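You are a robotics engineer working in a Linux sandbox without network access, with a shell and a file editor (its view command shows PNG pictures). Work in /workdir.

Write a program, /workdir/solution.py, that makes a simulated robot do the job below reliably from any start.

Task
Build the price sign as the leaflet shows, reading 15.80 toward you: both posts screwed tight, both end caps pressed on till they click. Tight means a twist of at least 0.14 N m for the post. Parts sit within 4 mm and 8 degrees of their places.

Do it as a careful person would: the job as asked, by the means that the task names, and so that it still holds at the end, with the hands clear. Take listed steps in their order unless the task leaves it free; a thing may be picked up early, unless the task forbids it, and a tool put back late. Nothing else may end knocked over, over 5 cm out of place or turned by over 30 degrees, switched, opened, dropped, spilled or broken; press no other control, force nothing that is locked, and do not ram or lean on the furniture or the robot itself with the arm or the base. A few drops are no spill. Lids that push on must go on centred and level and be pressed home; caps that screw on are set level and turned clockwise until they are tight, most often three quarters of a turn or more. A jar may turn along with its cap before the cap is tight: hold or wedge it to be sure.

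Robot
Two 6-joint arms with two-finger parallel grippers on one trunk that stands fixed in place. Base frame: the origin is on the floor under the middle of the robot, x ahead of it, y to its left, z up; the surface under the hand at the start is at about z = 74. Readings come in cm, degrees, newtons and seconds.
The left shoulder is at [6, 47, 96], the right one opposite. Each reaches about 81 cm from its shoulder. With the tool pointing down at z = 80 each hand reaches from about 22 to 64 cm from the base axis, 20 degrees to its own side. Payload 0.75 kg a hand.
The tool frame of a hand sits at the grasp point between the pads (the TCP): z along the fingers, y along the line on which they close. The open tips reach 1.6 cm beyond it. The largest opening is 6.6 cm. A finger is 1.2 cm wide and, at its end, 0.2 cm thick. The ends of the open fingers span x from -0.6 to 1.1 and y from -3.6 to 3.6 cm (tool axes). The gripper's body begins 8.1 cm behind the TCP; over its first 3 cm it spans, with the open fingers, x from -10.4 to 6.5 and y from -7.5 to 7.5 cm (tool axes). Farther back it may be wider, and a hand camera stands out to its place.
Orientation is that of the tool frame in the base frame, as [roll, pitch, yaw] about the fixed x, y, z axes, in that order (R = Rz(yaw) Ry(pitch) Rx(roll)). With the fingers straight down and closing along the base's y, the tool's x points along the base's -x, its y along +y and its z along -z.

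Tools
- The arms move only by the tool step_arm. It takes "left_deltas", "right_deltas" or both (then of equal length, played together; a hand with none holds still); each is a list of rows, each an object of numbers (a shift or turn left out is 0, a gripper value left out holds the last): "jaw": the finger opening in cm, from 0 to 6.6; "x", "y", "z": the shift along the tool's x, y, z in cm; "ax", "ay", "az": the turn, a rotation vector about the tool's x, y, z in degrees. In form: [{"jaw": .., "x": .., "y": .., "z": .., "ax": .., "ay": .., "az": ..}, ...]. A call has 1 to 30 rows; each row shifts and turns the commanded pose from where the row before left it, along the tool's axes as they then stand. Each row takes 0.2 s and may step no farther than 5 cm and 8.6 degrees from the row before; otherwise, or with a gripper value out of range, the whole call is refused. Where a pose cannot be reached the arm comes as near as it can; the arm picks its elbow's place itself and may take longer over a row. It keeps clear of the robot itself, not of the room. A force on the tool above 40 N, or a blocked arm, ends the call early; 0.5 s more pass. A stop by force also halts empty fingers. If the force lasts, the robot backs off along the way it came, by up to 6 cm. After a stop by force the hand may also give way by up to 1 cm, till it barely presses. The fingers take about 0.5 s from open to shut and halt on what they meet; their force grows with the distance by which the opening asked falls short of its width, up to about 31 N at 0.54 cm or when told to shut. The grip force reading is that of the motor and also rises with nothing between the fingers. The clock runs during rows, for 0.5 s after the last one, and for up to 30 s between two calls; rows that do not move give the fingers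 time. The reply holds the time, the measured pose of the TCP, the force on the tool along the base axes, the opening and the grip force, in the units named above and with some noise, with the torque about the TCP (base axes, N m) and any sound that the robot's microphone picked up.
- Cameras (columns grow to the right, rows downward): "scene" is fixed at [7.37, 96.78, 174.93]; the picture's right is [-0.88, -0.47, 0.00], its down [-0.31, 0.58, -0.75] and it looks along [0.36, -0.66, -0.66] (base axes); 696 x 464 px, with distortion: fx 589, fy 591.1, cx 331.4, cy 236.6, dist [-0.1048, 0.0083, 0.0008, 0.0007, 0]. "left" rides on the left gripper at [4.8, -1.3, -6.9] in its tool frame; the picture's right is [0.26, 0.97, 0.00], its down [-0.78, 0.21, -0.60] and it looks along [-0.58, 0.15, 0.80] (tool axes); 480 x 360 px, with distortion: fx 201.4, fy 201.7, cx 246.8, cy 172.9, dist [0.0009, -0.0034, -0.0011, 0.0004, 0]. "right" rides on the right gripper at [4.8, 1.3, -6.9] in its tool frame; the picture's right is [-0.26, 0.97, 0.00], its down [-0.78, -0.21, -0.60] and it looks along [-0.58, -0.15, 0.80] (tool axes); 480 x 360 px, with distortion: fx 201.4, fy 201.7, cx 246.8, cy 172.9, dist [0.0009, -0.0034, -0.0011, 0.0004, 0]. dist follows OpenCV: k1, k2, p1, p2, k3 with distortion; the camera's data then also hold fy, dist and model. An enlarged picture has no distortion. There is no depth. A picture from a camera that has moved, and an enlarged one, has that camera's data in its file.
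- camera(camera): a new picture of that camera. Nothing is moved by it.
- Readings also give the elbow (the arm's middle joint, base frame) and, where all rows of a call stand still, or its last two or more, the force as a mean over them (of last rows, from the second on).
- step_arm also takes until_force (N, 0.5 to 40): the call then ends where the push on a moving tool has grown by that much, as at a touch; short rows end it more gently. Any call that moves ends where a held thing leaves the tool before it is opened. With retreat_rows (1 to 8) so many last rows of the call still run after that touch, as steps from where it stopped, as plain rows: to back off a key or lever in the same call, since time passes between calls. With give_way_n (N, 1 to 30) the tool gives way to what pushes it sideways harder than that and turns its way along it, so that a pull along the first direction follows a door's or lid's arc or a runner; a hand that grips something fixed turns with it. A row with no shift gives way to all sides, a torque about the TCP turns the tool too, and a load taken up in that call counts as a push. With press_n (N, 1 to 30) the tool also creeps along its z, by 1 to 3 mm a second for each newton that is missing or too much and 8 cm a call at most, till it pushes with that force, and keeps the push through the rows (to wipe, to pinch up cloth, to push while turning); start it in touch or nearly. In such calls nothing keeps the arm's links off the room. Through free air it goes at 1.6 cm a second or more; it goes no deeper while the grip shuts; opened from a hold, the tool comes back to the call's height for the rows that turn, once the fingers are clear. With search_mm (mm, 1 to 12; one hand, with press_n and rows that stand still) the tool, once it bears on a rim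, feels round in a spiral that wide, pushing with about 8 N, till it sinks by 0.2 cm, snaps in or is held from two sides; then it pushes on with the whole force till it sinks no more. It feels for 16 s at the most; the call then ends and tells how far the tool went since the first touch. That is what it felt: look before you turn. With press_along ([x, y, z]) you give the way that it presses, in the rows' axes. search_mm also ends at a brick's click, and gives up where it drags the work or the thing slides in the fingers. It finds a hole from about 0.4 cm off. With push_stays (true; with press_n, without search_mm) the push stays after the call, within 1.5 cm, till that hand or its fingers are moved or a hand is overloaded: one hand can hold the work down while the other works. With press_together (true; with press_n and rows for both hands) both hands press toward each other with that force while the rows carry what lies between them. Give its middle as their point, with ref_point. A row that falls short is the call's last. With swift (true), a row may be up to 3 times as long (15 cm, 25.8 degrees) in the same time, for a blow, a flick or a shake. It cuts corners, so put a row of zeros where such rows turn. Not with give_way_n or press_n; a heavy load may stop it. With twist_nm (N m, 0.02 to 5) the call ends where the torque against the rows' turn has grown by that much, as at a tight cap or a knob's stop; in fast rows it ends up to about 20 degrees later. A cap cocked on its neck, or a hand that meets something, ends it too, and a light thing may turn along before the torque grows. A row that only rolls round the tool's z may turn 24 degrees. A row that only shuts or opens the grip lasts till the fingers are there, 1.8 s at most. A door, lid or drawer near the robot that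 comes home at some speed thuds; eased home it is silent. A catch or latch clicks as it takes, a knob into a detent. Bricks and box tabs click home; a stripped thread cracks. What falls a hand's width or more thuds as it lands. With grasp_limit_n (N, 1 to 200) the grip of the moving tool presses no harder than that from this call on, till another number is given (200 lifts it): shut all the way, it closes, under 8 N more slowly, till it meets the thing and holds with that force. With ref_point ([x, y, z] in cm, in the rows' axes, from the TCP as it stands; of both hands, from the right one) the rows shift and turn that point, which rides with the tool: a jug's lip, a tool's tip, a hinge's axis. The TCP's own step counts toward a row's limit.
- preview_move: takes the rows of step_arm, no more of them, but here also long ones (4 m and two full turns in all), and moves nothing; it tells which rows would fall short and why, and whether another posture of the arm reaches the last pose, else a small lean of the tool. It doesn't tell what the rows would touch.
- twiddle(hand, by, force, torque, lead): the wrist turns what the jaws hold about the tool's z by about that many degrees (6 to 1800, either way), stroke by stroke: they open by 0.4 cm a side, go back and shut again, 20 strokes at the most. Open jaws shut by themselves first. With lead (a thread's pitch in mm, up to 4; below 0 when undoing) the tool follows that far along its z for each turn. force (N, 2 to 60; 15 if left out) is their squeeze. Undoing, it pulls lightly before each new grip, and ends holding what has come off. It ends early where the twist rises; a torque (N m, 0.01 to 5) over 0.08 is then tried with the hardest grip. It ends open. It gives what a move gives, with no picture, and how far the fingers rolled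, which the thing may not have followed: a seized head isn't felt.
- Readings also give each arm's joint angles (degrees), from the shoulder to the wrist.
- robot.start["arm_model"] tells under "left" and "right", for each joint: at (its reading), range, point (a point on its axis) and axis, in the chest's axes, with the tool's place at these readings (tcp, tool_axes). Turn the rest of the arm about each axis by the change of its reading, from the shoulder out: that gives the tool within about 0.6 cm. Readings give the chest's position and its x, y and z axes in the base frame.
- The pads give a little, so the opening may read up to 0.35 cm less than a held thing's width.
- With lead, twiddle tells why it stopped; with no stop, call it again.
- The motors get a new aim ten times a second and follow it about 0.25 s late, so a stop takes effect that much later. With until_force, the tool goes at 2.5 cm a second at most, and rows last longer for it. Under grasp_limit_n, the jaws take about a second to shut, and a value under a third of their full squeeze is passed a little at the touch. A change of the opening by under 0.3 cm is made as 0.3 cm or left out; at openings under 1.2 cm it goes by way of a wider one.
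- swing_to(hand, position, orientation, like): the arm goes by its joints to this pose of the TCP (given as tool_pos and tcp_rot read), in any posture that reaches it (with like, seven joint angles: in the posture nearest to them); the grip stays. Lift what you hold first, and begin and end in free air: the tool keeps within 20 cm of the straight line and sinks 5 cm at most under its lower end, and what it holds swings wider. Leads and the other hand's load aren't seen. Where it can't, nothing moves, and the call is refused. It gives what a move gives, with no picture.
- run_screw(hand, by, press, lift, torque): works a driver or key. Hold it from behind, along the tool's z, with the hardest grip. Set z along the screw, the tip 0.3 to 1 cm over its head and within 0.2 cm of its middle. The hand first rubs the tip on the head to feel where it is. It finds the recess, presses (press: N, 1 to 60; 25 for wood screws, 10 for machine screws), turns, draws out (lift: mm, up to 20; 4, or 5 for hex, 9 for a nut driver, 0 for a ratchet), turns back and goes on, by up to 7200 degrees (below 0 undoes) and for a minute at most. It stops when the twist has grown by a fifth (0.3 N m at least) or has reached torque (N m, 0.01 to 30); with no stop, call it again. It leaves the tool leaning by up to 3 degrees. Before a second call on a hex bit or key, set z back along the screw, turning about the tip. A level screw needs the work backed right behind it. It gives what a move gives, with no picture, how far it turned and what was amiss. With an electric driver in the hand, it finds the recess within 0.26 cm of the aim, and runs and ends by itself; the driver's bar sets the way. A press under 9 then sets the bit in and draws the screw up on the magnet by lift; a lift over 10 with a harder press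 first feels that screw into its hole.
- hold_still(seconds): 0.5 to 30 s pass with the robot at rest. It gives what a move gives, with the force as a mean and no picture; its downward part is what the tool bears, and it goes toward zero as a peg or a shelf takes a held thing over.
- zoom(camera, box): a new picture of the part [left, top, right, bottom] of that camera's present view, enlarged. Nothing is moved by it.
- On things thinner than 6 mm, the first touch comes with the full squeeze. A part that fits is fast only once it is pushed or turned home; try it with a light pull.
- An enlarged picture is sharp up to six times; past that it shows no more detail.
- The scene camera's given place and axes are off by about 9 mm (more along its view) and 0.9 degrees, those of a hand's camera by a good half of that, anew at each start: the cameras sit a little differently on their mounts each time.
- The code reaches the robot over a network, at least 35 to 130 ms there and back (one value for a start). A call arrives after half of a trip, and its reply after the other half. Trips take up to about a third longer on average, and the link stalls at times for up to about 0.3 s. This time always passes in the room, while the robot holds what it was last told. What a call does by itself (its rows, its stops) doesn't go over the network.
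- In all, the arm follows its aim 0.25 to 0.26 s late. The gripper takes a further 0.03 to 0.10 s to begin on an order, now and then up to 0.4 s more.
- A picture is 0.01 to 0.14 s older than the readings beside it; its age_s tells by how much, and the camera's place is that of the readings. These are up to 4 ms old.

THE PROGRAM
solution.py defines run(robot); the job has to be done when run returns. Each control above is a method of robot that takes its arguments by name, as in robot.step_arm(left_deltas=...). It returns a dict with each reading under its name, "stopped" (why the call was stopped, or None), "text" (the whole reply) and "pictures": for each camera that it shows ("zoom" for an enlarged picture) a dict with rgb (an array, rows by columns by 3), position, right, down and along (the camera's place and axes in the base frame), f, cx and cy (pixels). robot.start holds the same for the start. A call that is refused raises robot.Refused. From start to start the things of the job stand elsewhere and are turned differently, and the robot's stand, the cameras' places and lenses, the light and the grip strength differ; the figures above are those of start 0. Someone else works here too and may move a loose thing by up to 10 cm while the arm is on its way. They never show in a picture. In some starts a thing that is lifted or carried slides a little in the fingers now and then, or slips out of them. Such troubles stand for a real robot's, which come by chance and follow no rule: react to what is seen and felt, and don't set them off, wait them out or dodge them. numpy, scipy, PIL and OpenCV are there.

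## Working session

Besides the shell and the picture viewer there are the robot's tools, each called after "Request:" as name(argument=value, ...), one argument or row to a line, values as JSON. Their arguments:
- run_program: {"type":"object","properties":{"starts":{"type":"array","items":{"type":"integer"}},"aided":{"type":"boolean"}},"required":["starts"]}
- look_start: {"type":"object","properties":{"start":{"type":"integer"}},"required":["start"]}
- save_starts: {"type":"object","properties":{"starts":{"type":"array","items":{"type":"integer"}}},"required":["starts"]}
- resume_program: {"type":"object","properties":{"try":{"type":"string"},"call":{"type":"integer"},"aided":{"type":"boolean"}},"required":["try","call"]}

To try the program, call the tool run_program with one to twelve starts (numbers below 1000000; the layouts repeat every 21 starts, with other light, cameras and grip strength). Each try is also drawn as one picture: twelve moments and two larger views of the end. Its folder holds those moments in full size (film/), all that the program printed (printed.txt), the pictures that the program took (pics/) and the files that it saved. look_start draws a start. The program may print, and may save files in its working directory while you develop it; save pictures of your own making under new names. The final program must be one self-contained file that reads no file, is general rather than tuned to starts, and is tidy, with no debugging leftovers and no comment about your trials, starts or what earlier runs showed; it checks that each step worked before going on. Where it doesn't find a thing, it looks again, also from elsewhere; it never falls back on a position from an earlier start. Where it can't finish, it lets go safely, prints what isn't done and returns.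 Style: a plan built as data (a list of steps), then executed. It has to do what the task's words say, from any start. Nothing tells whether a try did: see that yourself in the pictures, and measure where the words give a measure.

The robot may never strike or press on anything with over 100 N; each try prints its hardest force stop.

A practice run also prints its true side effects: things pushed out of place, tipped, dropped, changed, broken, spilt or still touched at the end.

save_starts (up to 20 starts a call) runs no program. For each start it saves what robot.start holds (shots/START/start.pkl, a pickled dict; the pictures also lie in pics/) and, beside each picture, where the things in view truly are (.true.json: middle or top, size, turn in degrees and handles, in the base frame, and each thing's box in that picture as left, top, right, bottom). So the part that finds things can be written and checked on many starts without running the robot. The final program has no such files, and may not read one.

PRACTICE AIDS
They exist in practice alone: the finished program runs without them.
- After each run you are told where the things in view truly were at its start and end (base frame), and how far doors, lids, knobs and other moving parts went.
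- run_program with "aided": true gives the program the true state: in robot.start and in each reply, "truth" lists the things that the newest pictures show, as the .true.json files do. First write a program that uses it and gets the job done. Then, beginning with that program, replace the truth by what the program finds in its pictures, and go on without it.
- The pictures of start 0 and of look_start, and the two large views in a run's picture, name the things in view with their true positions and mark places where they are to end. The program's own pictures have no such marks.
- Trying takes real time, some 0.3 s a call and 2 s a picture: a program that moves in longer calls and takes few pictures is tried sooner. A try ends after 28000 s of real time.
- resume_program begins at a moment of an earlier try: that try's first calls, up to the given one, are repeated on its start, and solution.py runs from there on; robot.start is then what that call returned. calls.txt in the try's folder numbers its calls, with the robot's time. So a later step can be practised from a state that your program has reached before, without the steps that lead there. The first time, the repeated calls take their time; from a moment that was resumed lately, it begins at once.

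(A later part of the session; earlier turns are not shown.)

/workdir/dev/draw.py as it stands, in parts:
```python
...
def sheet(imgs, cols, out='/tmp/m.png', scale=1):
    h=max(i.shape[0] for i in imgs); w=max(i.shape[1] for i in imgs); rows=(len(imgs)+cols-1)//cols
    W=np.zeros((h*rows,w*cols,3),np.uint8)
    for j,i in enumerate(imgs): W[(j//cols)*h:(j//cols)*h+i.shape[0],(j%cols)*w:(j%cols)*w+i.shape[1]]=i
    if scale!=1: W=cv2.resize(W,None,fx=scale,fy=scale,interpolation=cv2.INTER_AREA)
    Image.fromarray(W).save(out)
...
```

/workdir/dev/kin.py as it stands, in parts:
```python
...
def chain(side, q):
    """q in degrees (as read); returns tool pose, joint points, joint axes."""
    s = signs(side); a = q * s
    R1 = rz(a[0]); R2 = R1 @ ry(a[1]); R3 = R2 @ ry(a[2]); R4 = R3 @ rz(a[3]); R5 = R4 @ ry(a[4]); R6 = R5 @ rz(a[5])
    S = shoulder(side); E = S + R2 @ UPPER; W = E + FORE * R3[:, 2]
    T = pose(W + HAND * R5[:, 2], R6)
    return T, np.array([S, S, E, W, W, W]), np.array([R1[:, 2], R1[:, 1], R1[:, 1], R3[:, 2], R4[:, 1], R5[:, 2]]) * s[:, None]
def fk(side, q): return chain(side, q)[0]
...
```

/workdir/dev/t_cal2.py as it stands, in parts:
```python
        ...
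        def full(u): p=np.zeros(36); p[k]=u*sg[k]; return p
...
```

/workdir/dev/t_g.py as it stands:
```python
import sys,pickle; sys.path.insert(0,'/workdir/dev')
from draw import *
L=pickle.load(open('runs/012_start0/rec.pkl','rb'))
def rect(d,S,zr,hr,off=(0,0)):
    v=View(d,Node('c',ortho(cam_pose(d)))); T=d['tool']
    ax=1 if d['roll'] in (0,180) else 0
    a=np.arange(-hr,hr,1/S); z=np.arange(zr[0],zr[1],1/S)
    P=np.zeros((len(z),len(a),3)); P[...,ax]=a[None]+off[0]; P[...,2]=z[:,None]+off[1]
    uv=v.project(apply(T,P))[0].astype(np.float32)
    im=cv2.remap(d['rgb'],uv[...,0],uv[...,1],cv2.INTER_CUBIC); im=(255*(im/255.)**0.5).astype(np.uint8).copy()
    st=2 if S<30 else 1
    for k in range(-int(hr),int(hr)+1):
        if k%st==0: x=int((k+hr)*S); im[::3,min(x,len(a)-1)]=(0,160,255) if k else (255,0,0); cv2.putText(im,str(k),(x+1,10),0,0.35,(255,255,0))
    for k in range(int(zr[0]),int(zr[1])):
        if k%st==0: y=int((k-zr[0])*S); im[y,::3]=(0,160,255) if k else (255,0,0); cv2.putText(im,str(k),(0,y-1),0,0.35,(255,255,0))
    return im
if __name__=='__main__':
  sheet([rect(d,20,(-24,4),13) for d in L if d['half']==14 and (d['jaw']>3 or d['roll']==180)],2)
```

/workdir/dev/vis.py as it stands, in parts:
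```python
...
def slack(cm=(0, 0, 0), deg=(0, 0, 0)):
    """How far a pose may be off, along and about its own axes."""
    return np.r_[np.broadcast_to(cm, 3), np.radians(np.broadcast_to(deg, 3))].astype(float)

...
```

View /tmp/m.png

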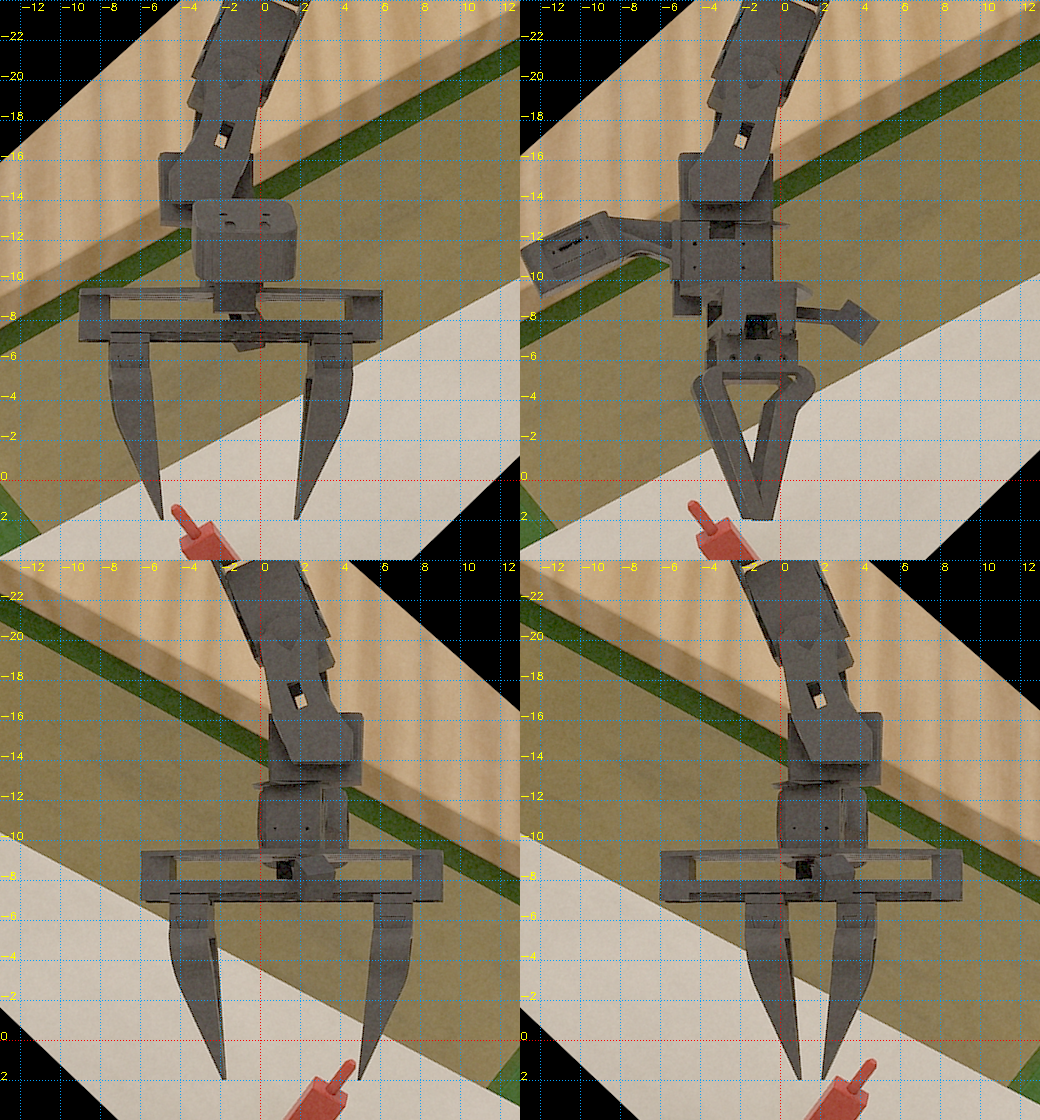

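```bash
cd /workdir; rm -f /tmp/m.png; python3 - <<'E'
import sys; sys.path.insert(0,'dev')
from t_g import *
S=[d for d in L if d['half']<10]
sheet([rect(S[1],55,(-8,3),4,(-1.5,0.37)),rect(S[3],55,(-8,3),4,(-1.35,0.37)),rect(S[5],55,(-8,3),4,(1.55,0.37))],3)
E
```

```text
(no output)
```

View /tmp/m.png

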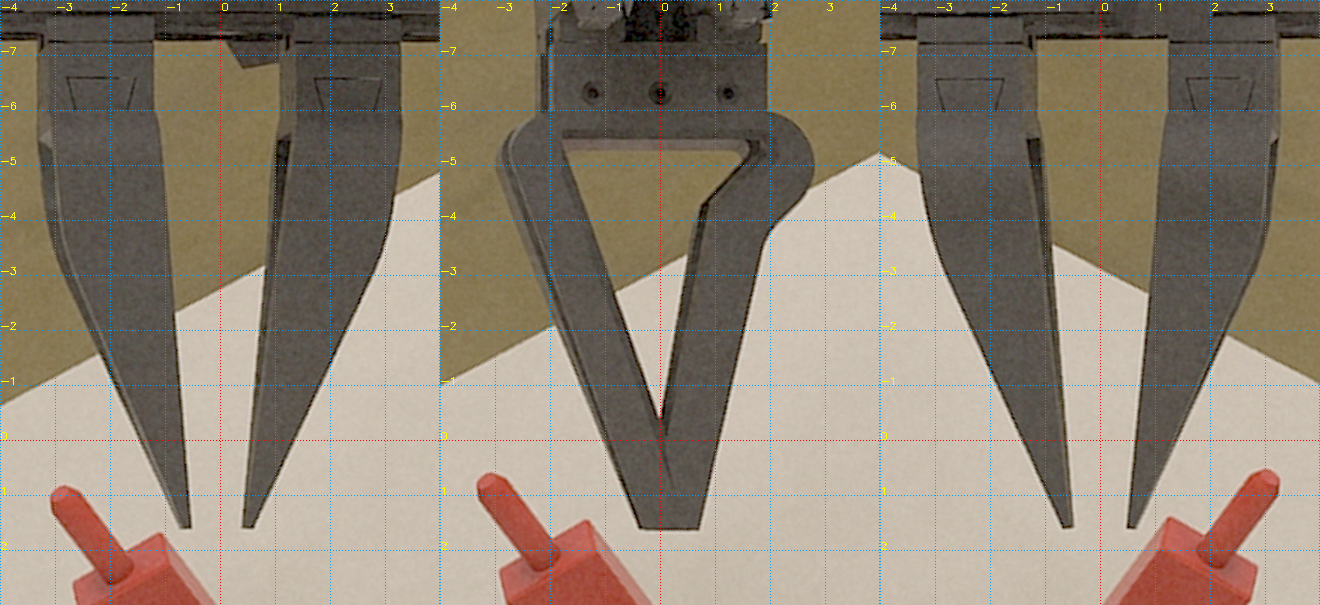

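```bash
cd /workdir
cat > dev/t_lag.py <<'E'
import sys,pickle; sys.path.insert(0,'/workdir/dev')
from draw import *
np.set_printoptions(precision=3,suppress=True,linewidth=170)
def feats(side,q):
    T,P,A=chain(side,q); S,E,W=P[0],P[2],P[3]; z=T[:3,2]
    ms=[(0.8,(S+E)/2+0.2*(E-S),2),(0.9,(E+W)/2,4),(1.0,W+9*z-1.0*T[:3,0],6)]
    tau=np.zeros(6)
    for m,c,n in ms:
        for j in range(n): tau[j]+=np.cross(c-P[j],[0,0,-m*9.81])@A[j]/100
    return tau
for run in ('011_start15','011_start13'):
  L=pickle.load(open(f'runs/{run}/rec.pkl','rb'))
  for side in ('left','right'):
    d=[x for x in L if x['tag']=='cal' and x['side']==side]
    rows=[];n=0;i=0;prev=None
    while i<len(d):
        n+=1
        if prev is not None: rows.append((d[i],np.sign(d[i]['q']-prev)*(np.abs(d[i]['q']-prev)>1.5)))
        prev=d[i]['q']; i+=1
        if n%4==0:
            for s in (1,-1): rows.append((d[i],-s*np.sign([2,-2,-2,4,4,4]))); i+=1
    print(run,side)
    for j in range(6):
        o=''
        for s in (1,-1):
            R=[(feats(side,x['q'])[j],(x['qc']-x['q'])[j]) for x,sg in rows if sg[j]==s]; R=np.array(R)
            if j in(1,2,4,3):
                A=np.c_[np.ones(len(R)),R[:,0]]; c=np.linalg.lstsq(A,R[:,1],rcond=None)[0]; o+=f'  dir{s:+d}: {c} sd {np.std(R[:,1]-A@c):.2f} tau {R[:,0].min():.1f}..{R[:,0].max():.1f}'
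            else: o+=f'  dir{s:+d}: {R[:,1].mean():.3f} sd {R[:,1].std():.2f}'
        print('  J',j+1,o)
E
python3 dev/t_lag.py
```

```text
011_start15 left
  J 1   dir+1: 0.331 sd 0.11  dir-1: 0.063 sd 0.16
  J 2   dir+1: [ 1.449 -0.125] sd 0.16 tau 4.2..10.8  dir-1: [ 0.649 -0.273] sd 0.46 tau 3.4..7.9
  J 3   dir+1: [ 0.306 -0.064] sd 0.15 tau 3.8..4.3  dir-1: [ 0.369 -0.258] sd 0.18 tau 3.9..4.4
  J 4   dir+1: [-0.989 -0.082] sd 0.20 tau -0.3..0.2  dir-1: [-1.109  0.138] sd 0.22 tau -0.3..0.3
  J 5   dir+1: [0.164 0.   ] sd 0.20 tau -0.3..0.2  dir-1: [-0.162 -0.309] sd 0.24 tau -0.3..0.3
  J 6   dir+1: 0.804 sd 0.17  dir-1: 0.423 sd 0.36
011_start15 right
  J 1   dir+1: 0.356 sd 0.07  dir-1: 0.230 sd 0.12
  J 2   dir+1: [ 0.987 -0.063] sd 0.15 tau 4.8..10.0  dir-1: [ 0.106 -0.182] sd 0.10 tau 3.7..8.6
  J 3   dir+1: [ 2.311 -0.485] sd 0.15 tau 3.9..4.4  dir-1: [ 0.102 -0.098] sd 0.19 tau 3.9..4.3
  J 4   dir+1: [-0.283  1.161] sd 0.10 tau -0.2..0.2  dir-1: [-0.652  1.154] sd 0.19 tau -0.2..0.4
  J 5   dir+1: [0.228 0.034] sd 0.20 tau -0.3..0.3  dir-1: [-0.128  0.064] sd 0.20 tau -0.3..0.3
  J 6   dir+1: 0.564 sd 0.23  dir-1: 0.145 sd 0.25
011_start13 left
  J 1   dir+1: 0.285 sd 0.14  dir-1: 0.097 sd 0.16
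  J 2   dir+1: [ 0.838 -0.062] sd 0.27 tau 6.8..10.9  dir-1: [-1.34  -0.017] sd 0.60 tau 3.8..10.9
  J 3   dir+1: [ 1.039 -0.189] sd 0.42 tau 3.6..4.4  dir-1: [ 2.741 -0.787] sd 0.39 tau 3.9..4.3
  J 4   dir+1: [-0.592  0.488] sd 0.14 tau -0.4..0.3  dir-1: [-0.835  0.39 ] sd 0.27 tau -0.3..0.5
  J 5   dir+1: [0.273 0.591] sd 0.27 tau -0.3..0.1  dir-1: [-0.103  0.129] sd 0.31 tau -0.4..0.4
  J 6   dir+1: 0.556 sd 0.32  dir-1: 0.115 sd 0.32
011_start13 right
  J 1   dir+1: 0.125 sd 0.18  dir-1: -0.157 sd 0.11
  J 2   dir+1: [ 2.192 -0.22 ] sd 0.27 tau 4.5..9.5  dir-1: [ 0.15  -0.218] sd 0.31 tau 1.0..8.9
  J 3   dir+1: [-2.532  0.713] sd 0.31 tau 3.9..4.4  dir-1: [ 0.738 -0.153] sd 0.59 tau 3.9..4.4
  J 4   dir+1: [0.039 0.774] sd 0.20 tau -0.4..0.1  dir-1: [-0.225  1.182] sd 0.24 tau -0.4..0.4
  J 5   dir+1: [-0.054  0.242] sd 0.30 tau -0.4..0.3  dir-1: [-0.357 -0.43 ] sd 0.25 tau -0.2..0.3
  J 6   dir+1: 0.258 sd 0.26  dir-1: -0.055 sd 0.16
```

```bash
cd /workdir; mkdir -p src; cat > src/a_geometry.py <<'E'
"""Builds the price sign: posts, frame, price tiles, top rail, end caps and offer card.

Every part has a model that is fitted to the edges in the cameras' pictures. One Kalman filter holds the
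poses of the parts together with the errors of the arms and cameras, so each picture also calibrates the
robot. Lengths are in cm, angles in degrees unless a comment says otherwise.
"""
import itertools
from collections import namedtuple

import cv2
import numpy as np
from scipy.spatial.transform import Rotation

TABLE = 74.0
X, Y, Z = np.eye(3)


class Trouble(Exception):
    """A step did not come out as it should."""


# ---------------------------------------------------------------- geometry

def unit(v):
    v = np.asarray(v, float)
    return v / (np.linalg.norm(v, axis=-1, keepdims=True) + 1e-12)


def soft(x, lo, hi):
    return np.clip((x - lo) / (hi - lo), 0, 1)


def skew(v):
    return np.array([[0.0, -v[2], v[1]], [v[2], 0.0, -v[0]], [-v[1], v[0], 0.0]])


def pose(p=(0, 0, 0), R=np.eye(3)):
    p, R = np.asarray(p, float), np.asarray(R, float)
    T = np.zeros(np.broadcast_shapes(p.shape[:-1], R.shape[:-2]) + (4, 4))
    T[..., :3, :3], T[..., :3, 3], T[..., 3, 3] = R, p, 1
    return T


def turn(axis, degrees):
    """The pose turned about an axis through the origin; degrees may be an array."""
    a, K = np.radians(degrees)[..., None, None], skew(unit(axis))
    return pose(R=np.eye(3) + np.sin(a) * K + (1 - np.cos(a)) * (K @ K))


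def inv(T):
    R = np.swapaxes(T[..., :3, :3], -1, -2)
    return pose(-(R @ T[..., :3, 3:])[..., 0], R)


def apply(T, P):
    return np.asarray(P, float) @ T[:3, :3].T + T[:3, 3]


def twist(T):
    """A pose as a shift and a rotation vector in radians."""
    return np.r_[T[:3, 3], Rotation.from_matrix(T[:3, :3]).as_rotvec()]


def untwist(v):
    return pose(v[:3], Rotation.from_rotvec(v[3:]).as_matrix())


def adjoint(T):
    R = T[:3, :3]
    return np.block([[R, skew(T[:3, 3]) @ R], [np.zeros((3, 3)), R]])


def apart(A, B):
    """The distance and the angle between two poses."""
    v = twist(inv(A) @ B)
    return np.linalg.norm(v[:3]), np.degrees(np.linalg.norm(v[3:]))


def between(A, B, shares):
    v = twist(inv(A) @ B)
    return np.array([A @ untwist(v * s) for s in shares])


def angle(a, b):
    return np.degrees(np.arccos(np.clip((unit(a) * unit(b)).sum(-1), -1, 1)))


def heading(T):
    return np.degrees(np.arctan2(T[..., 1, 0], T[..., 0, 0]))


def aligning(a, b):
    """The least turn that takes direction a to direction b."""
    axis = np.cross(a, b)
    return turn(axis if np.linalg.norm(axis) > 1e-9 else np.cross(a, (0.6, 0.48, 0.64)), angle(a, b))


def about(point, T):
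    return pose(point) @ T @ pose(-np.asarray(point, float))


def slack(cm=0, degrees=0):
    """How far a pose may be off, along and about its own axes."""
    return np.r_[np.broadcast_to(cm, 3), np.radians(np.broadcast_to(degrees, 3))].astype(float)
E
cat > src/b_shapes.py <<'E'
from a_geometry import *
# ---------------------------------------------------------------- shapes

def slab(length, width, z0, z1, x=0.0, y=0.0):
    ends = (x - length / 2, x + length / 2, y - width / 2, y + width / 2)
    return (*ends, z0), (*ends, z1)


def pocket(length, width, wall, z0, z1, x=0.0, y=0.0):
    return ([slab(length + 2 * wall, wall, z0, z1, x, y + s * (width + wall) / 2) for s in (-1, 1)]
            + [slab(wall, width, z0, z1, x + s * (length + wall) / 2, y) for s in (-1, 1)])


class Shape:
    """A body of one colour, made of blocks, turned pieces and the rims of holes.

    A block lies between two level rectangles (x0, x1, y0, y1, z), a turned piece is (x, y, [(z, radius), ...])
    and a hole is (x, y, z, radius, +1 or -1 for the side it opens to). Bulk, if given, is a coarser list of
    blocks for collision checks.
    """

    def __init__(self, colour, blocks=(), lathes=(), holes=(), bulk=None, step=0.2):
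        self.colour, self.lathes = colour, lathes
        self.rods = np.array([(x, y, z0, z1, (r0 + r1) / 2) for x, y, outline in lathes
                              for (z0, r0), (z1, r1) in zip(outline, outline[1:]) if z1 > z0]).reshape(-1, 5)
        corners = [self.corners(block) for block in blocks]
        self.planes = np.array([self.faces(c) for c in corners]).reshape(-1, 6, 4)
        rings = [[self.ring(x, y, z, r, 20) for z, r in outline] for x, y, outline in lathes]
        self.hulls = [c.reshape(8, 3) for c in corners] + [np.vstack(pair) for r in rings for pair in zip(r, r[1:])]
        points = np.vstack(self.hulls)
        self.low, self.high = points.min(0), points.max(0)
        self.middle = (self.low + self.high) / 2
        self.box = np.array(list(itertools.product(*zip(self.low, self.high))))
        solid = [self.corners(block).reshape(8, 3) for block in bulk or blocks]
        self.solids = np.array([np.r_[(c.min(0) + c.max(0)) / 2, np.ptp(c, axis=0) / 2, 0] for c in solid]
                               + [(x, y, (z0 + z1) / 2, 0, 0, (z1 - z0) / 2, r) for x, y, z0, z1, r in self.rods])
        self.edges = self.trace(corners, holes, step)
        cells = np.round(self.edges[:, :3] / 0.9)
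        self.skin = self.edges[np.unique(cells, axis=0, return_index=True)[1], :3]

    @staticmethod
    def corners(block):
        return np.array([[[(r[i], r[2 + j], r[4]) for r in block] for j in (0, 1)] for i in (0, 1)], float)

    @staticmethod
    def ring(x, y, z, r, count):
        a = np.linspace(0, 2 * np.pi, count, endpoint=False)
        return np.c_[x + r * np.cos(a), y + r * np.sin(a), np.full(count, z)]

    @staticmethod
    def faces(c):
        planes = []
        for axis, side in itertools.product(range(3), (0, 1)):
            f = c.take(side, axis)
            n = unit(np.cross(f[1, 1] - f[0, 0], f[1, 0] - f[0, 1]))
            n *= np.sign(n @ (f.mean((0, 1)) - c.mean((0, 1, 2))))
            planes.append(np.r_[n, n @ f[0, 0]])
        return planes

    def trace(self, corners, holes, step):
        """Points on the edges: place, tangent, the normals of the two faces, and whether the edge is a crease."""
        straight, curved = [], []
        for c, planes in zip(corners, self.planes):
            for k, si, sj in itertools.product(range(3), (0, 1), (0, 1)):
                i, j = [a for a in range(3) if a != k]
                a, b = np.moveaxis(c, k, 2)[si, sj]
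                n = max(2, int(np.linalg.norm(b - a) / step))
                rest = np.r_[unit(b - a), planes[2 * i + si, :3], planes[2 * j + sj, :3]]
                straight += [np.r_[a + (b - a) * (m + 0.5) / n, rest] for m in range(n)]
        for x, y, outline in self.lathes:
            closed = [(outline[0][0], 0), *outline, (outline[-1][0], 0)]
            for (z0, r0), (z, r), (z1, r1) in zip(closed, closed[1:], closed[2:]):
                for u in self.ring(0, 0, 0, 1, max(16, int(r * 9 / step))):
                    curved.append(np.r_[(x, y, z) + r * u, np.cross(Z, u),
                                        unit(u * (z - z0) - Z * (r - r0)), unit(u * (z1 - z) - Z * (r1 - r))])
        E = np.array(straight + curved)
        around = [self.inside(E[:, :3] + 0.02 * (a * E[:, 6:9] + b * E[:, 9:])) for a, b in ((1, -1), (-1, 1), (1, 1))]
        filled = np.sum(around, axis=0)
        real = (filled == 2) | np.where(np.arange(len(E)) < len(straight), filled == 0, ~around[2])
        rims = [np.r_[(x, y, z) + r * u, np.cross(Z, u), s * Z, s * Z, 2]
                for x, y, z, r, s in holes for u in self.ring(0, 0, 0, 1, 24)]
        return np.vstack([np.c_[E, filled == 2][real]] + rims)

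    def inside(self, P):
        hit = (np.einsum('pi,bfi->pbf', P, self.planes[..., :3]) < self.planes[..., 3]).all(2).any(1)
        for x, y, z0, z1, r in self.rods:
            hit |= (np.hypot(P[:, 0] - x, P[:, 1] - y) < r) & (P[:, 2] > z0) & (P[:, 2] < z1)
        return hit

    def distance(self, P):
        """Signed distance of points from the body's bulk."""
        d = np.abs(P[:, None] - self.solids[:, :3]) - self.solids[:, 3:6]
        flat = (np.linalg.norm(np.maximum(d[..., :2], 0), axis=2) + np.minimum(d[..., :2].max(2), 0) - self.solids[:, 6])
        d = np.stack([flat, d[..., 2]])
        return (np.linalg.norm(np.maximum(d, 0), axis=0) + np.minimum(d.max(0), 0)).min(1)

    def first_hit(self, c, D, shrink=0.0):
        """For rays c + t D: the least t at which they meet the body."""
        D = np.where(np.abs(D) < 1e-9, 1e-9, D)
        a, b = (self.low - c) / D, (self.high - c) / D
        near = np.minimum(a, b).max(1) < np.maximum(a, b).min(1)
        out, D = np.full(len(D), np.inf), D[near]
        if not len(D):
            return out
        normals = self.planes[..., :3].reshape(-1, 3)
        rate = (D @ normals.T + 1e-12).reshape(len(D), -1, 6)
        t = (self.planes[..., 3] - shrink - self.planes[..., :3] @ c) / rate
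        spans = [(np.where(rate < 0, t, -np.inf).max(2), np.where(rate > 0, t, np.inf).min(2))]
        for x, y, z0, z1, r in self.rods:
            o = c[:2] - (x, y)
            A, B = (D[:, :2] ** 2).sum(1), D[:, :2] @ o
            s = np.sqrt(np.maximum(B * B - A * (o @ o - (r - 2 * shrink) ** 2), 0))
            a, b = (z0 + shrink - c[2]) / D[:, 2], (z1 - shrink - c[2]) / D[:, 2]
            spans.append((np.maximum((-B - s) / A, np.minimum(a, b))[:, None],
                          np.minimum((-B + s) / A, np.maximum(a, b))[:, None]))
        enter, leave = (np.hstack(ends) for ends in zip(*spans))
        out[near] = np.where((enter < leave) & (enter > 0), enter, np.inf).min(1)
        return out

    def seen_from(self, c):
        """The edge points that face a camera at c: place, tangent, outward direction, whether on the outline."""
        E = self.edges
        to = unit(c - E[:, :3])
        f1, f2 = (to * E[:, 6:9]).sum(1), (to * E[:, 9:12]).sum(1)
        outline = (np.minimum(f1, f2) < 0) & (E[:, 12] == 0)
        out = [np.c_[E[:, :6], E[:, 6:9] + E[:, 9:12], outline][(np.maximum(f1, f2) > 0.05) | (E[:, 12] == 1)]]
        for x, y, profile in self.lathes:
            far, bearing = np.hypot(c[0] - x, c[1] - y) + 1e-6, np.arctan2(c[1] - y, c[0] - x)
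            for (z0, r0), (z1, r1) in zip(profile, profile[1:]):
                k = (r0 + (r1 - r0) / (z1 - z0) * (c[2] - z0)) / far if z1 - z0 > 0.15 else 1
                for a in (bearing + np.arccos(k), bearing - np.arccos(k)) if abs(k) < 1 else ():
                    u = np.array([np.cos(a), np.sin(a), 0])
                    p0, p1 = (x, y, z0) + r0 * u, (x, y, z1) + r1 * u
                    n = max(2, int((z1 - z0) / 0.12))
                    places = p0 + (np.arange(n)[:, None] + 0.5) / n * (p1 - p0)
                    out.append(np.c_[places, np.tile(np.r_[unit(p1 - p0), u, 1], (n, 1))])
        return np.vstack(out)


# A part's own axes: x along the reading direction, z up, the origin in the middle of its underside.
STUD_X, PIN_X = 9.0, 13.5
BASE_TOP, POST_TOP, BEAM_TOP, UPRIGHT_TOP, RAIL_TOP = 1.2, 8.0, 2.0, 8.4, 1.4
RACK_SLOTS = [(x, y) for y in (-3.5, 3.5) for x in (-8.1, -2.7, 2.7, 8.1)]
SLOT_X = [-6.2 + 4.15 * i for i in range(5)]
RACK_TOP, STAND_TOP = 0.5, 0.4

BASE = Shape('black', [slab(27, 10, 0, BASE_TOP)])
STUD = Shape('metal', lathes=[(0, 0, [(0, 0.4), (1.15, 0.4), (1.3, 0.28)])], step=0.1)
POST = Shape('metal', lathes=[(0, 0, [(0, 1.25), (POST_TOP, 1.25), (POST_TOP, 0.6), (9.3, 0.6), (9.6, 0.4)])],
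             holes=[(0, 0, 0, 0.45, -1)])
CAP = Shape('black', lathes=[(0, 0, [(0, 1.1), (1.8, 1.1), (2.2, 0.65)])], step=0.12)
TILE = Shape('yellow', [slab(3.6, 1.0, 0, 6.2)])
CARD = Shape('white', [slab(18, 0.5, 0, 7.5)])
STAND = Shape('grey', [slab(15, 3.6, 0, STAND_TOP)] + [slab(11, 0.6, STAND_TOP, 2.0, y=s * 0.65) for s in (-1, 1)])
RACK = Shape('grey', [slab(23.2, 10.8, 0, RACK_TOP)]
             + [b for x, y in RACK_SLOTS for b in pocket(3.8, 1.2, 0.25, RACK_TOP, 1.7, x, y)],
             bulk=[slab(23.2, 10.8, 0, RACK_TOP)] + [slab(20.6, 1.7, 0, 1.7, y=y) for y in (-3.5, 3.5)], step=0.3)
FRAME = Shape('red', [slab(29, 2.8, 0, BEAM_TOP), slab(3.6, 1.0, BEAM_TOP, 8.2, -10.4)]
              + [slab(1.6, 2.4, BEAM_TOP, UPRIGHT_TOP, s * PIN_X) for s in (-1, 1)]
              + [slab(21.0, 0.25, BEAM_TOP, 3.2, SLOT_X[2], s * 0.75) for s in (-1, 1)]
              + [slab(0.3, 1.25, BEAM_TOP, 3.2, SLOT_X[0] + 4.15 * (i - 0.5)) for i in range(6)],
              lathes=[(s * PIN_X, 0, [(UPRIGHT_TOP, 0.4), (10.7, 0.4), (11.1, 0.22)]) for s in (-1, 1)])
RAIL = Shape('red', [slab(29.4, 2.8, 0, RAIL_TOP)] + pocket(18.4, 0.8, 0.25, RAIL_TOP, 2.8),
             holes=[(s * PIN_X, 0, RAIL_TOP, 0.47, 1) for s in (-1, 1)])
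E
cat > src/c_kinematics.py <<'E'
from b_shapes import *
# ---------------------------------------------------------------- the arms' kinematics and bulk

UPPER_ARM, FOREARM, HAND = np.array([5.955, 0, 30.0]), 30.0, 19.98
LEAST, MOST = np.array([-120, -80, 20, -150, 12, -170]), np.array([120, 68, 155, 150, 122, 170])
DOWN = turn(Y, 180)
TIP = np.array([0.22, 0, 1.6])
OPEN = 6.6
# Sections of a finger: x from and to, inner and outer face beyond half the opening, z.
FINGER = np.array([(-2.2, 2.0, 0.7, 2.8, -7.3), (-2.85, 2.9, 0.6, 2.75, -5.2), (-2.36, 1.92, 0.47, 2.5, -3.7),
                   (-1.94, 1.68, 0.37, 2.1, -2.6), (-0.32, 0.77, 0.0, 0.17, 1.6)])
PALM = Shape('black', [slab(5.2, 15.2, -9.9, -7.3, 0.3), slab(5.3, 4.8, -20, -9.9, -0.6), slab(7.8, 4.8, -13.8, -9.7, -7.8)])
LIMB = Shape('black', lathes=[(0, 0, [(-3, 4.2), (32, 4.2)])], step=2)
PEDESTAL = Shape('black', lathes=[(0, 0, [(-22, 9), (3, 9)])], step=2)


def finger_shape(side, sections):
    rows = [(x0, x1, *sorted((side * a, side * b)), z) for x0, x1, a, b, z in sections]
    return Shape('black', list(zip(rows, rows[1:])), step=0.08)


def hand_spheres(jaw):
    """Spheres (x, y, z, radius) that cover the gripper, with a margin that grows away from the tips."""
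    spheres = [(x, y, -8.6, 2.0) for x in (-1, 1.6) for y in np.linspace(-6.3, 6.3, 7)]
    spheres += [(5.2, 0, -8.2, 2.6), (-1.3, 0, -11.5, 3.8), (-5.5, 0, -12, 2.8), (-9.3, -0.9, -11.7, 2.8),
                (-9.3, 0.9, -11.7, 2.8), (0, 0, -15, 3.8)]
    for z in (1.6, 1.0, 0.3, -0.5, -1.4, -2.3, -3.2, -4.2, -5.2, -6.4):
        x0, x1, inner, outer = (np.interp(z, FINGER[:, 4], FINGER[:, k]) for k in range(4))
        spheres += [(x, side * (jaw / 2 + u), z, 0.12 + 0.05 * (1.6 - z)) for side in (-1, 1)
                    for u in (inner, outer) for x in np.linspace(x0, x1, 2 if z > 0 else 3)]
    return np.array(spheres)


class Chain:
    """The joints of one arm. Angles and poses may be arrays of them."""

    def __init__(self, side):
        self.sign = 1 if side == 'left' else -1
        self.shoulder = np.array([6.0, 47.0 * self.sign, 96.0])
        self.sense = np.array([-self.sign, 1, 1, -self.sign, 1, -self.sign])

    def frames(self, q):
        """The poses of the upper arm, the forearm, the wrist and the tool."""
        a = np.moveaxis(q * self.sense, -1, 0)
        upper = pose(self.shoulder) @ turn(Z, a[0]) @ turn(Y, a[1])
        fore = upper @ pose(UPPER_ARM) @ turn(Y, a[2])
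        wrist = fore @ pose(FOREARM * Z) @ turn(Z, a[3]) @ turn(Y, a[4])
        return upper, fore, wrist, wrist @ pose(HAND * Z) @ turn(Z, a[5])

    def tool(self, q):
        return self.frames(q)[3]

    def screws(self, q):
        """The tool's twist in the base frame for each degree of each joint."""
        upper, fore, wrist, _ = self.frames(q)
        axes = np.array([Z, upper[:3, 1], upper[:3, 1], fore[:3, 2], wrist[:3, 1], wrist[:3, 2]]) * self.sense[:, None]
        points = np.array([upper[:3, 3]] * 2 + [fore[:3, 3]] + [wrist[:3, 3]] * 3)
        return np.radians(np.c_[np.cross(points, axes), axes].T)

    def loads(self, q):
        """Roughly the torques, in N m, with which gravity turns the joints."""
        upper, fore, hand = (np.sin(np.radians(a)) for a in (q[..., 1] + 11, q[..., 1] + q[..., 2], self.pitch(q)))
        out = np.zeros(np.shape(q))
        out[..., 2] = 4.3 * fore + 0.9 * hand
        out[..., 1] = 7.3 * upper + out[..., 2]
        out[..., 4] = 0.9 * hand
        return out

    @staticmethod
    def pitch(q):
        return q[..., 1] + q[..., 2] + q[..., 4] * np.cos(np.radians(q[..., 3]))

    def solve(self, T):
        """The joint angles for a pose of the tool; not a number where it is too far."""
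        w = T[..., :3, 3] - HAND * T[..., :3, 2] - self.shoulder
        upper, lean = np.linalg.norm(UPPER_ARM), np.arctan2(UPPER_ARM[0], UPPER_ARM[2])
        c = ((w ** 2).sum(-1) - upper ** 2 - FOREARM ** 2) / (2 * upper * FOREARM)
        bend = np.arccos(np.where(np.abs(c) <= 1, c, np.nan))
        rise = np.arctan2(np.hypot(w[..., 0], w[..., 1]), w[..., 2])
        a = np.degrees([np.arctan2(w[..., 1], w[..., 0]),
                        rise - np.arctan2(FOREARM * np.sin(bend), upper + FOREARM * np.cos(bend)) - lean, bend + lean])
        M = turn(Y, -a[1] - a[2]) @ turn(Z, -a[0]) @ T
        b = np.degrees([np.arctan2(M[..., 1, 2], M[..., 0, 2]), np.arccos(np.clip(M[..., 2, 2], -1, 1)),
                        np.arctan2(M[..., 2, 1], -M[..., 2, 0])])
        return np.stack([*a, *b], -1) * self.sense


def joint_room(q):
    """How far the nearest joint is from the end of its working range; negative beyond it."""
    return np.nan_to_num(np.minimum(q - LEAST, MOST - q).min(-1), nan=-99.0)
E
cd src; python3 - <<'E'
import sys; sys.path.insert(0,'../dev')
import time; t=time.time()
from c_kinematics import *
print(time.time()-t)
import kin
for side in ('left','right'):
    c=Chain(side); q=np.array([[20,25,78,18,95,29.],[10,-5,100,-50,30,-120]])
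    print(np.abs(c.tool(q)[1]-kin.fk(side,q[1])).max(), np.abs(c.solve(c.tool(q))-q).max(), c.solve(c.tool(q[0])))
    S=c.screws(q[0]); d=np.array([.01,.02,-.01,.03,.01,.02]); print(np.abs(twist(c.tool(q[0]+d)@inv(c.tool(q[0])))-S@d).max())
print(len(hand_spheres(3)), len(FRAME.skin), len(FRAME.edges), len(POST.skin))
t=time.time(); T=c.tool(np.random.rand(100000,6)*60); print(time.time()-t); c.solve(T); print(time.time()-t)
E
```

```text
0.45646023750305176
1.0862777344300412e-10 2.9111291155459185e-10 [20. 25. 78. 18. 95. 29.]
1.9499179729647043e-05
1.0862777344300412e-10 2.9111291155459185e-10 [20. 25. 78. 18. 95. 29.]
1.9499179729647043e-05
128 377 2556 24
0.13425254821777344
0.17150330543518066
```

```bash
cd /workdir/src; python3 - <<'E'
s=open('b_shapes.py').read()
s=s.replace("""        cells = np.round(self.edges[:, :3] / 0.9)
        self.skin = self.edges[np.unique(cells, axis=0, return_index=True)[1], :3]
""","""        skin = np.vstack([self.edges[:, :3]] + [self.ring(x, y, z, r, 12) for x, y, z0, z1, r in self.rods
                                                for z in np.arange(z0 + 1, z1, 1.0)])
        self.skin = skin[np.unique(np.round(skin / 0.9), axis=0, return_index=True)[1]]
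""")
open('b_shapes.py','w').write(s)
E
cat > d_belief.py <<'E'
from c_kinematics import *
# ---------------------------------------------------------------- what is believed of the world

class Node:
    """A pose, in the base frame or on another node, with or without a shape."""

    def __init__(self, name, T=np.eye(4), shape=None, parent=None):
        self.name, self.T, self.shape, self.parent, self.slot = name, T, shape, parent, None

    @property
    def world(self):
        return self.T if self.parent is None else self.parent.world @ self.T

    @property
    def at(self):
        return self.world[:3, 3]

    @property
    def middle(self):
        return apply(self.world, self.shape.middle)

    def rides_on(self, other):
        return self is other or self.parent is not None and self.parent.rides_on(other)

    def own_rates(self):
        return adjoint(self.world)

    def shift(self, step):
        self.T = self.T @ untwist(step)


class Linkage(Node):
    """The end of an arm: its joint readings, corrected for each joint's offset and its sag under load."""

    def __init__(self, chain, parent):
        super().__init__('linkage', parent=parent)
        self.chain, self.errors, self.q = chain, np.zeros(12), np.zeros(6)

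    def error_at(self, q):
        return self.errors[:6] + self.errors[6:] * self.chain.loads(q)

    def read(self, q):
        self.q = q
        self.T = pose(-self.chain.shoulder) @ self.chain.tool(q + self.error_at(q))

    def own_rates(self):
        screws = adjoint(self.parent.world @ pose(-self.chain.shoulder)) @ self.chain.screws(self.q)
        return np.c_[screws, screws * self.chain.loads(self.q)]

    def shift(self, step):
        self.errors = self.errors + step
        self.read(self.q)


class Belief:
    """The joint covariance of the nodes' errors."""

    def __init__(self):
        self.cov, self.nodes = np.zeros((0, 0)), []

    def add(self, node, spread):
        node.slot = slice(len(self.cov), len(self.cov) + len(spread))
        self.cov = np.pad(self.cov, (0, len(spread)))
        self.nodes.append(node)
        self.loosen(node, spread)
        return node

    def loosen(self, node, spread, axes=None):
        """Lets a node be off by more, along the given axes (a pose in the base frame) or its own."""
        A = np.diag(spread) if axes is None else adjoint(inv(node.world) @ axes) * spread
        self.cov[node.slot, node.slot] += A @ A.T

    def fade(self, node, share):
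        self.cov[node.slot] *= share
        self.cov[:, node.slot] *= share

    def pin(self, node, T, parent, spread, axes=None):
        """Sets a node's pose anew and forgets what was known of it."""
        node.T, node.parent = T, parent
        self.fade(node, 0.0)
        self.loosen(node, spread, axes)

    def rates(self, node):
        """How a node's pose changes with the errors, as twists in the base frame."""
        D = np.zeros((6, len(self.cov)))
        while node is not None:
            if node.slot:
                D[:, node.slot] = node.own_rates()
            node = node.parent
        return D

    def relative(self, node, other):
        return adjoint(inv(node.world)) @ (self.rates(node) - self.rates(other))

    def doubt(self, node, other):
        """The standard deviations of a node's pose against another's."""
        D = self.relative(node, other)
        return np.sqrt(np.abs(np.diag(D @ self.cov @ D.T)))

    def attach(self, node, parent):
        """Lets a node ride on another from now on."""
        F = np.eye(len(self.cov))
        F[node.slot] = self.relative(node, parent)
        self.cov = F @ self.cov @ F.T
        node.T, node.parent = node.world if parent is None else inv(parent.world) @ node.world, parent

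    def constrain(self, node, other, T, axes, spread):
        """Takes in that a node has the pose T, to within spread along the given axes, against another node."""
        used = np.isfinite(spread)
        A = adjoint(inv(axes) @ node.world)
        H, miss = (A @ self.relative(node, other))[used], (A @ twist(inv(node.world) @ T))[used]
        gain = self.cov @ H.T @ np.linalg.inv(H @ self.cov @ H.T + np.diag(spread[used] ** 2))
        self.correct(gain @ miss)
        self.cov = self.cov - gain @ H @ self.cov

    def correct(self, step):
        for node in self.nodes:
            if np.abs(step[node.slot]).max() > 1e-7:
                node.shift(step[node.slot])

    def save(self):
        return self.cov.copy(), [(node, dict(vars(node))) for node in self.nodes]

    def restore(self, saved):
        self.cov = saved[0].copy()
        for node, values in saved[1]:
            vars(node).update(values)
E
cat > e_vision.py <<'E'
from d_belief import *
# ---------------------------------------------------------------- fitting models to pictures

def likeness(colour, c):
    """How much colours, given against the table's, look like a part's: from 0 to 1."""
    r, g, b = c[..., 0], c[..., 1], c[..., 2]
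    top = np.maximum(np.maximum(r, g), b) + 0.02
    if colour == 'red':
        return soft((r - np.maximum(g, b)) / top, 0.22, 0.45)
    if colour == 'yellow':
        return soft((np.minimum(r, g) - b) / top, 0.2, 0.4) * soft(g / top, 0.45, 0.6)
    vivid = 1 - np.minimum(np.minimum(r, g), b) / top
    plain = np.maximum(1 - soft(vivid, 0.3, 0.5), 1 - soft(top, 0.15, 0.25))
    if colour == 'black':
        return plain * (1 - soft(top, 0.42, 0.62))
    if colour == 'grey':
        return plain * (1 - soft(top, 0.65, 0.85))
    return plain


def table_colour(rgb):
    c = rgb[::4, ::4].reshape(-1, 3).astype(np.float32)
    c = c[c.min(1) > 0.6 * c.max(1)]
    if len(c) < 50:
        return np.full(3, 170.0, np.float32)
    light = c.sum(1)
    return np.median(c[light >= 0.8 * np.percentile(light, 90)], axis=0)


class View:
    """A picture without distortion, its colours against the table's, and the node of its camera."""

    def __init__(self, colours, f, centre, camera, blind=None):
        self.raw, self.f, self.centre, self.camera = colours, f, np.asarray(centre), camera
        self.colours = cv2.GaussianBlur(colours, (0, 0), 0.7)
        self.h, self.w = colours.shape[:2]
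        self.blind = np.zeros((self.h, self.w), np.uint8) if blind is None else blind

    def scaled(self, k):
        if k >= 1:
            return self
        small, blind = (cv2.resize(m, None, fx=k, fy=k, interpolation=cv2.INTER_AREA) for m in (self.raw, self.blind))
        return View(small, self.f * k, (self.centre + 0.5) * k - 0.5, self.camera, blind)

    def project(self, P):
        C = apply(inv(self.camera.world), P)
        return self.f * C[..., :2] / np.maximum(C[..., 2:], 0.3) + self.centre, C[..., 2]

    def rays(self, uv):
        d = (np.asarray(uv, float) - self.centre) / self.f
        return np.concatenate([d, np.ones(d.shape[:-1] + (1,))], -1) @ self.camera.world[:3, :3].T

    def on_level(self, uv, z):
        d, c = self.rays(uv), self.camera.at
        return c + d * (z - c[2]) / np.minimum(d[..., 2:], -1e-3)

    def sample(self, uv):
        uv = uv.astype(np.float32)
        return cv2.remap(self.colours, uv[..., 0], uv[..., 1], cv2.INTER_LINEAR, borderMode=cv2.BORDER_REPLICATE)

    def open_at(self, uv, margin=3):
        ok = (uv > margin).all(-1) & (uv[..., 0] < self.w - 1 - margin) & (uv[..., 1] < self.h - 1 - margin)
        ij = np.where(ok[..., None], uv, 0).round().astype(int)
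        return ok & (self.blind[ij[..., 1], ij[..., 0]] == 0)

    def shows(self, body):
        uv, z = self.project(apply(body.world, body.shape.box))
        return z.max() > 1 and (uv.max(0) > 0).all() and (uv.min(0) < (self.w, self.h)).all()

    def paint(self, mask, shape, T, grow=0.0, origin=(0, 0)):
        """Fills a body's silhouette, grown by so many cm, into a mask."""
        for hull in shape.hulls:
            uv, z = self.project(apply(T, hull))
            if z.max() > 0.3:
                outline = cv2.convexHull(((uv - origin).clip(-2e4, 2e4) * 8).astype(np.int32))
                cv2.fillConvexPoly(mask, outline, 255, cv2.LINE_8, 3)
                if grow:
                    cv2.polylines(mask, [outline], True, 255, int(2 * grow * self.f / max(z.mean(), 6)) + 2, cv2.LINE_8, 3)
        return mask

    def colour_map(self, colour):
        m = likeness(colour, self.colours)
        return m * (1 - soft(self.colours.mean(2), 0.6, 0.95)) if colour == 'metal' else m


class Edges:
    """The points of a body's edges that a view should show, about gap pixels apart."""

    def __init__(self, view, body, others, gap=4.0, most=300):
        self.view, self.body = view, body
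        W, eye = body.world, view.camera.at
        S = body.shape.seen_from(apply(inv(W), eye))
        P = apply(W, S[:, :3])
        uv, z = view.project(P)
        tangent, outward = (view.project(P + 0.02 * S[:, k:k + 3] @ W[:3, :3].T)[0] - uv for k in (3, 6))
        n = unit(tangent[:, ::-1] * (1, -1))
        n *= np.sign((outward * n).sum(1) + 1e-9)[:, None]
        keep = np.flatnonzero(view.open_at(uv) & (z > 1.5) & (np.linalg.norm(tangent, axis=1) * z / view.f > 0.004))
        cells = np.c_[np.floor(uv[keep] / gap), np.round(n[keep] * 1.2), S[keep, 9]] @ (1, 1e3, 1e6, 1e7, 1e8)
        keep = keep[np.unique(cells, return_index=True)[1]]
        keep = keep[::len(keep) // (3 * most) + 1]
        free, outer = np.ones(len(keep), bool), S[keep, 9] > 0
        beside = view.rays(uv[keep] + 2.5 * n[keep]) * z[keep, None]
        for other in {body, *others} if len(keep) else ():
            back = inv(other.world)
            rays = np.vstack([P[keep] - eye, beside]) @ back[:3, :3].T
            direct, past = other.shape.first_hit(apply(back, eye), rays, 0.015).reshape(2, -1)
            free &= (direct > 1) & ((other is body) | (past > 1 - 0.3 / z[keep]))
            if other.shape.colour == body.shape.colour:
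                outer &= np.isinf(past)
        stride = free.sum() // most + 1
        keep, self.outer = keep[free][::stride], outer[free][::stride]
        self.local, self.uv, self.n, self.depth = S[keep, :3], uv[keep], n[keep], z[keep]

    def peaks(self, reach):
        """The best few edges in the picture along each normal: their offsets in pixels, and their weights."""
        view, colour, outer = self.view, self.body.shape.colour, self.outer[:, None]
        uv = self.uv[:, None] + np.arange(-reach - 3, reach + 4)[:, None] * self.n[:, None]
        lines = [view.sample(uv + k * (self.n[:, None, ::-1] * (-1, 1))) for k in (-1.5, 0, 1.5)]
        c = sum(lines) / 3
        step = np.linalg.norm(c[:, 4:-2] - c[:, 2:-4], axis=2)
        across = np.linalg.norm((lines[2] - lines[0])[:, 3:-3], axis=2) * 2 / 3
        strength = step / np.sqrt(3) / (0.25 + c[:, 3:-3].mean(2))
        like = likeness(colour, c)
        within, without = like[:, :-6], like[:, 6:]
        if colour in ('metal', 'white'):
            fits = within * np.where(outer, 1.0, 0.5 * without)
        else:
            fits = within * np.where(outer, 1 - 0.85 * without, 0.5 * without)
        good = (fits * soft(step / (across + 1e-3), 1.0, 2.5) * view.open_at(uv[:, 3:-3], 1)
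                * soft(strength, 0.02, 0.1 if colour in ('metal', 'white') else 0.16))
        a, b, c = strength[:, :-2], strength[:, 1:-1], strength[:, 2:]
        weight = np.where((b > a) & (b >= c), good[:, 1:-1], 0)
        where = (np.arange(1 - reach, reach) + 0.5 * (a - c) / np.minimum(a - 2 * b + c, -1e-6)).clip(-reach, reach)
        best = np.argsort(-weight * (1 - 0.3 * np.abs(where) / reach), axis=1)[:, :4]
        return np.take_along_axis(where, best, 1), np.take_along_axis(weight, best, 1)

    def rates(self, n):
        """How far the points have moved along directions n, and how that changes with a twist of the body."""
        view = self.view
        P = apply(self.body.world, self.local)
        uv, z = view.project(P)
        g = np.c_[n * view.f, -(n * (uv - view.centre)).sum(1)] / z[:, None] @ view.camera.world[:3, :3].T
        return ((uv - self.uv) * n).sum(1), np.c_[g, np.cross(P, g)]

    def agreement(self):
        """The share of the outline that lies on an edge in the picture; None where too little of it shows."""
        if self.outer.sum() < 8:
            return None
        where, weight = self.peaks(4)
        close = np.abs(where) < 1.2 + 0.03 * self.view.f / self.depth[:, None]
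        return float(np.minimum(2 * (weight * close).max(1), 1)[self.outer].mean())


def rough_alignment(belief, view, bodies, others):
    """Searches the likeliest errors for the best overlay; returns them and the pixels they may still be off by."""
    sets = [e for e in (Edges(view, body, others, 5.0, 100) for body in bodies) if e.outer.sum() > 3]
    if not sets:
        return np.zeros(len(belief.cov)), 4.0
    eye = belief.rates(view.camera)
    J = np.concatenate([np.stack([e.rates(np.tile(d, (len(e.n), 1)))[1][e.outer] for d in np.eye(2)], 1)
                        @ (belief.rates(e.body) - eye) for e in sets])
    values, vectors = np.linalg.eigh(belief.cov)
    root = vectors * np.sqrt(values.clip(0))
    _, sizes, modes = np.linalg.svd(J.reshape(-1, len(root)) @ root, full_matrices=False)
    sizes, modes = sizes[:6] / np.sqrt(len(J)), root @ modes[:6].T
    if sizes[0] < 2.5:
        return np.zeros(len(root)), max(3.5 * sizes[0], 4.0)
    step = 2.5
    while np.prod(2 * np.round(3 * sizes / step) + 1) > 5000:
        step *= 1.15
    ticks = [np.arange(-n, n + 1) * step / (size + 1e-9) for size, n in zip(sizes, np.round(3 * sizes / step))]
    grid = np.array(list(itertools.product(*ticks)))
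    k, moves, start = min(1.0, 2.0 / step), J @ modes, 0
    small, score = view.scaled(k), np.zeros(len(grid))
    seen = cv2.erode((small.blind == 0).astype(np.uint8), np.ones((3, 3)))
    for colour, group in itertools.groupby(sets, lambda e: e.body.shape.colour):
        uv, n = np.concatenate([np.stack([e.uv, e.n])[:, e.outer] for e in group], 1)
        at = ((uv + 0.5 + np.einsum('pdm,gm->gpd', moves[start:start + len(uv)], grid)) * k - 0.5).astype(np.float32)
        m = cv2.GaussianBlur(small.colour_map(colour), (0, 0), 1.0)
        gx, gy = (cv2.remap(cv2.Sobel(m, cv2.CV_32F, 1 - a, a) * seen / 2, at, None, cv2.INTER_LINEAR) for a in (0, 1))
        score += np.clip(-(n[:, 0] * gx + n[:, 1] * gy) - np.abs(n[:, 0] * gy - n[:, 1] * gx), 0, 0.8).sum(1)
        start += len(uv)
    return modes @ grid[np.argmax((score + 0.01) * np.exp(-0.015 * (grid ** 2).sum(1)))], 2.2 * step


def fit(belief, view, bodies, others):
    """Corrects the belief so that the bodies lie on the picture's edges; returns how well each of them does."""
    x, reach = rough_alignment(belief, view, bodies, others)
    belief.correct(x)
    reaches = [reach]
    while reaches[-1] > 4.5 or len(reaches) < 2:
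        reaches.append(max(reaches[-1] / 2, 4))
    for reach in reaches:
        small = view.scaled(9 / reach)
        reach = int(min(reach, 9) + 0.5)
        sets = [e for e in (Edges(small, body, others) for body in bodies) if len(e.uv) > 3]
        found = [e.peaks(reach) for e in sets]
        eye = belief.rates(view.camera)
        links = [belief.rates(e.body) - eye for e in sets]
        for width in np.geomspace(reach / 2, max(reach / 5, 0.8), 4):
            A, b = np.zeros_like(belief.cov), np.zeros(len(x))
            for e, (where, weight), D in zip(sets, found, links):
                now, J = e.rates(e.n)
                gap = where - now[:, None]
                w = weight * np.exp(-0.5 * (gap / width) ** 2)
                total = w.sum(1)
                miss = (w * gap).sum(1) / (total + 1e-9)
                noise = 0.2 + 0.4 * width ** 2 + (0.025 * small.f / e.depth) ** 2
                w = total / (total + 0.3) * np.where(e.outer, 1.0, 0.5) / noise / (1 + len(now) / 30)
                A += D.T @ (J.T @ (J * w[:, None])) @ D
                b += D.T @ (J.T @ (w * miss))
            cov = np.linalg.solve(np.eye(len(x)) + belief.cov @ A, belief.cov)
            step = cov @ (b + A @ x) - x
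            belief.correct(step)
            x = x + step
    belief.cov = (cov + cov.T) / 2
    marks = {body: Edges(view, body, others).agreement() for body in bodies}
    return {body: mark for body, mark in marks.items() if mark is not None}
E
```

```text
(no output)
```

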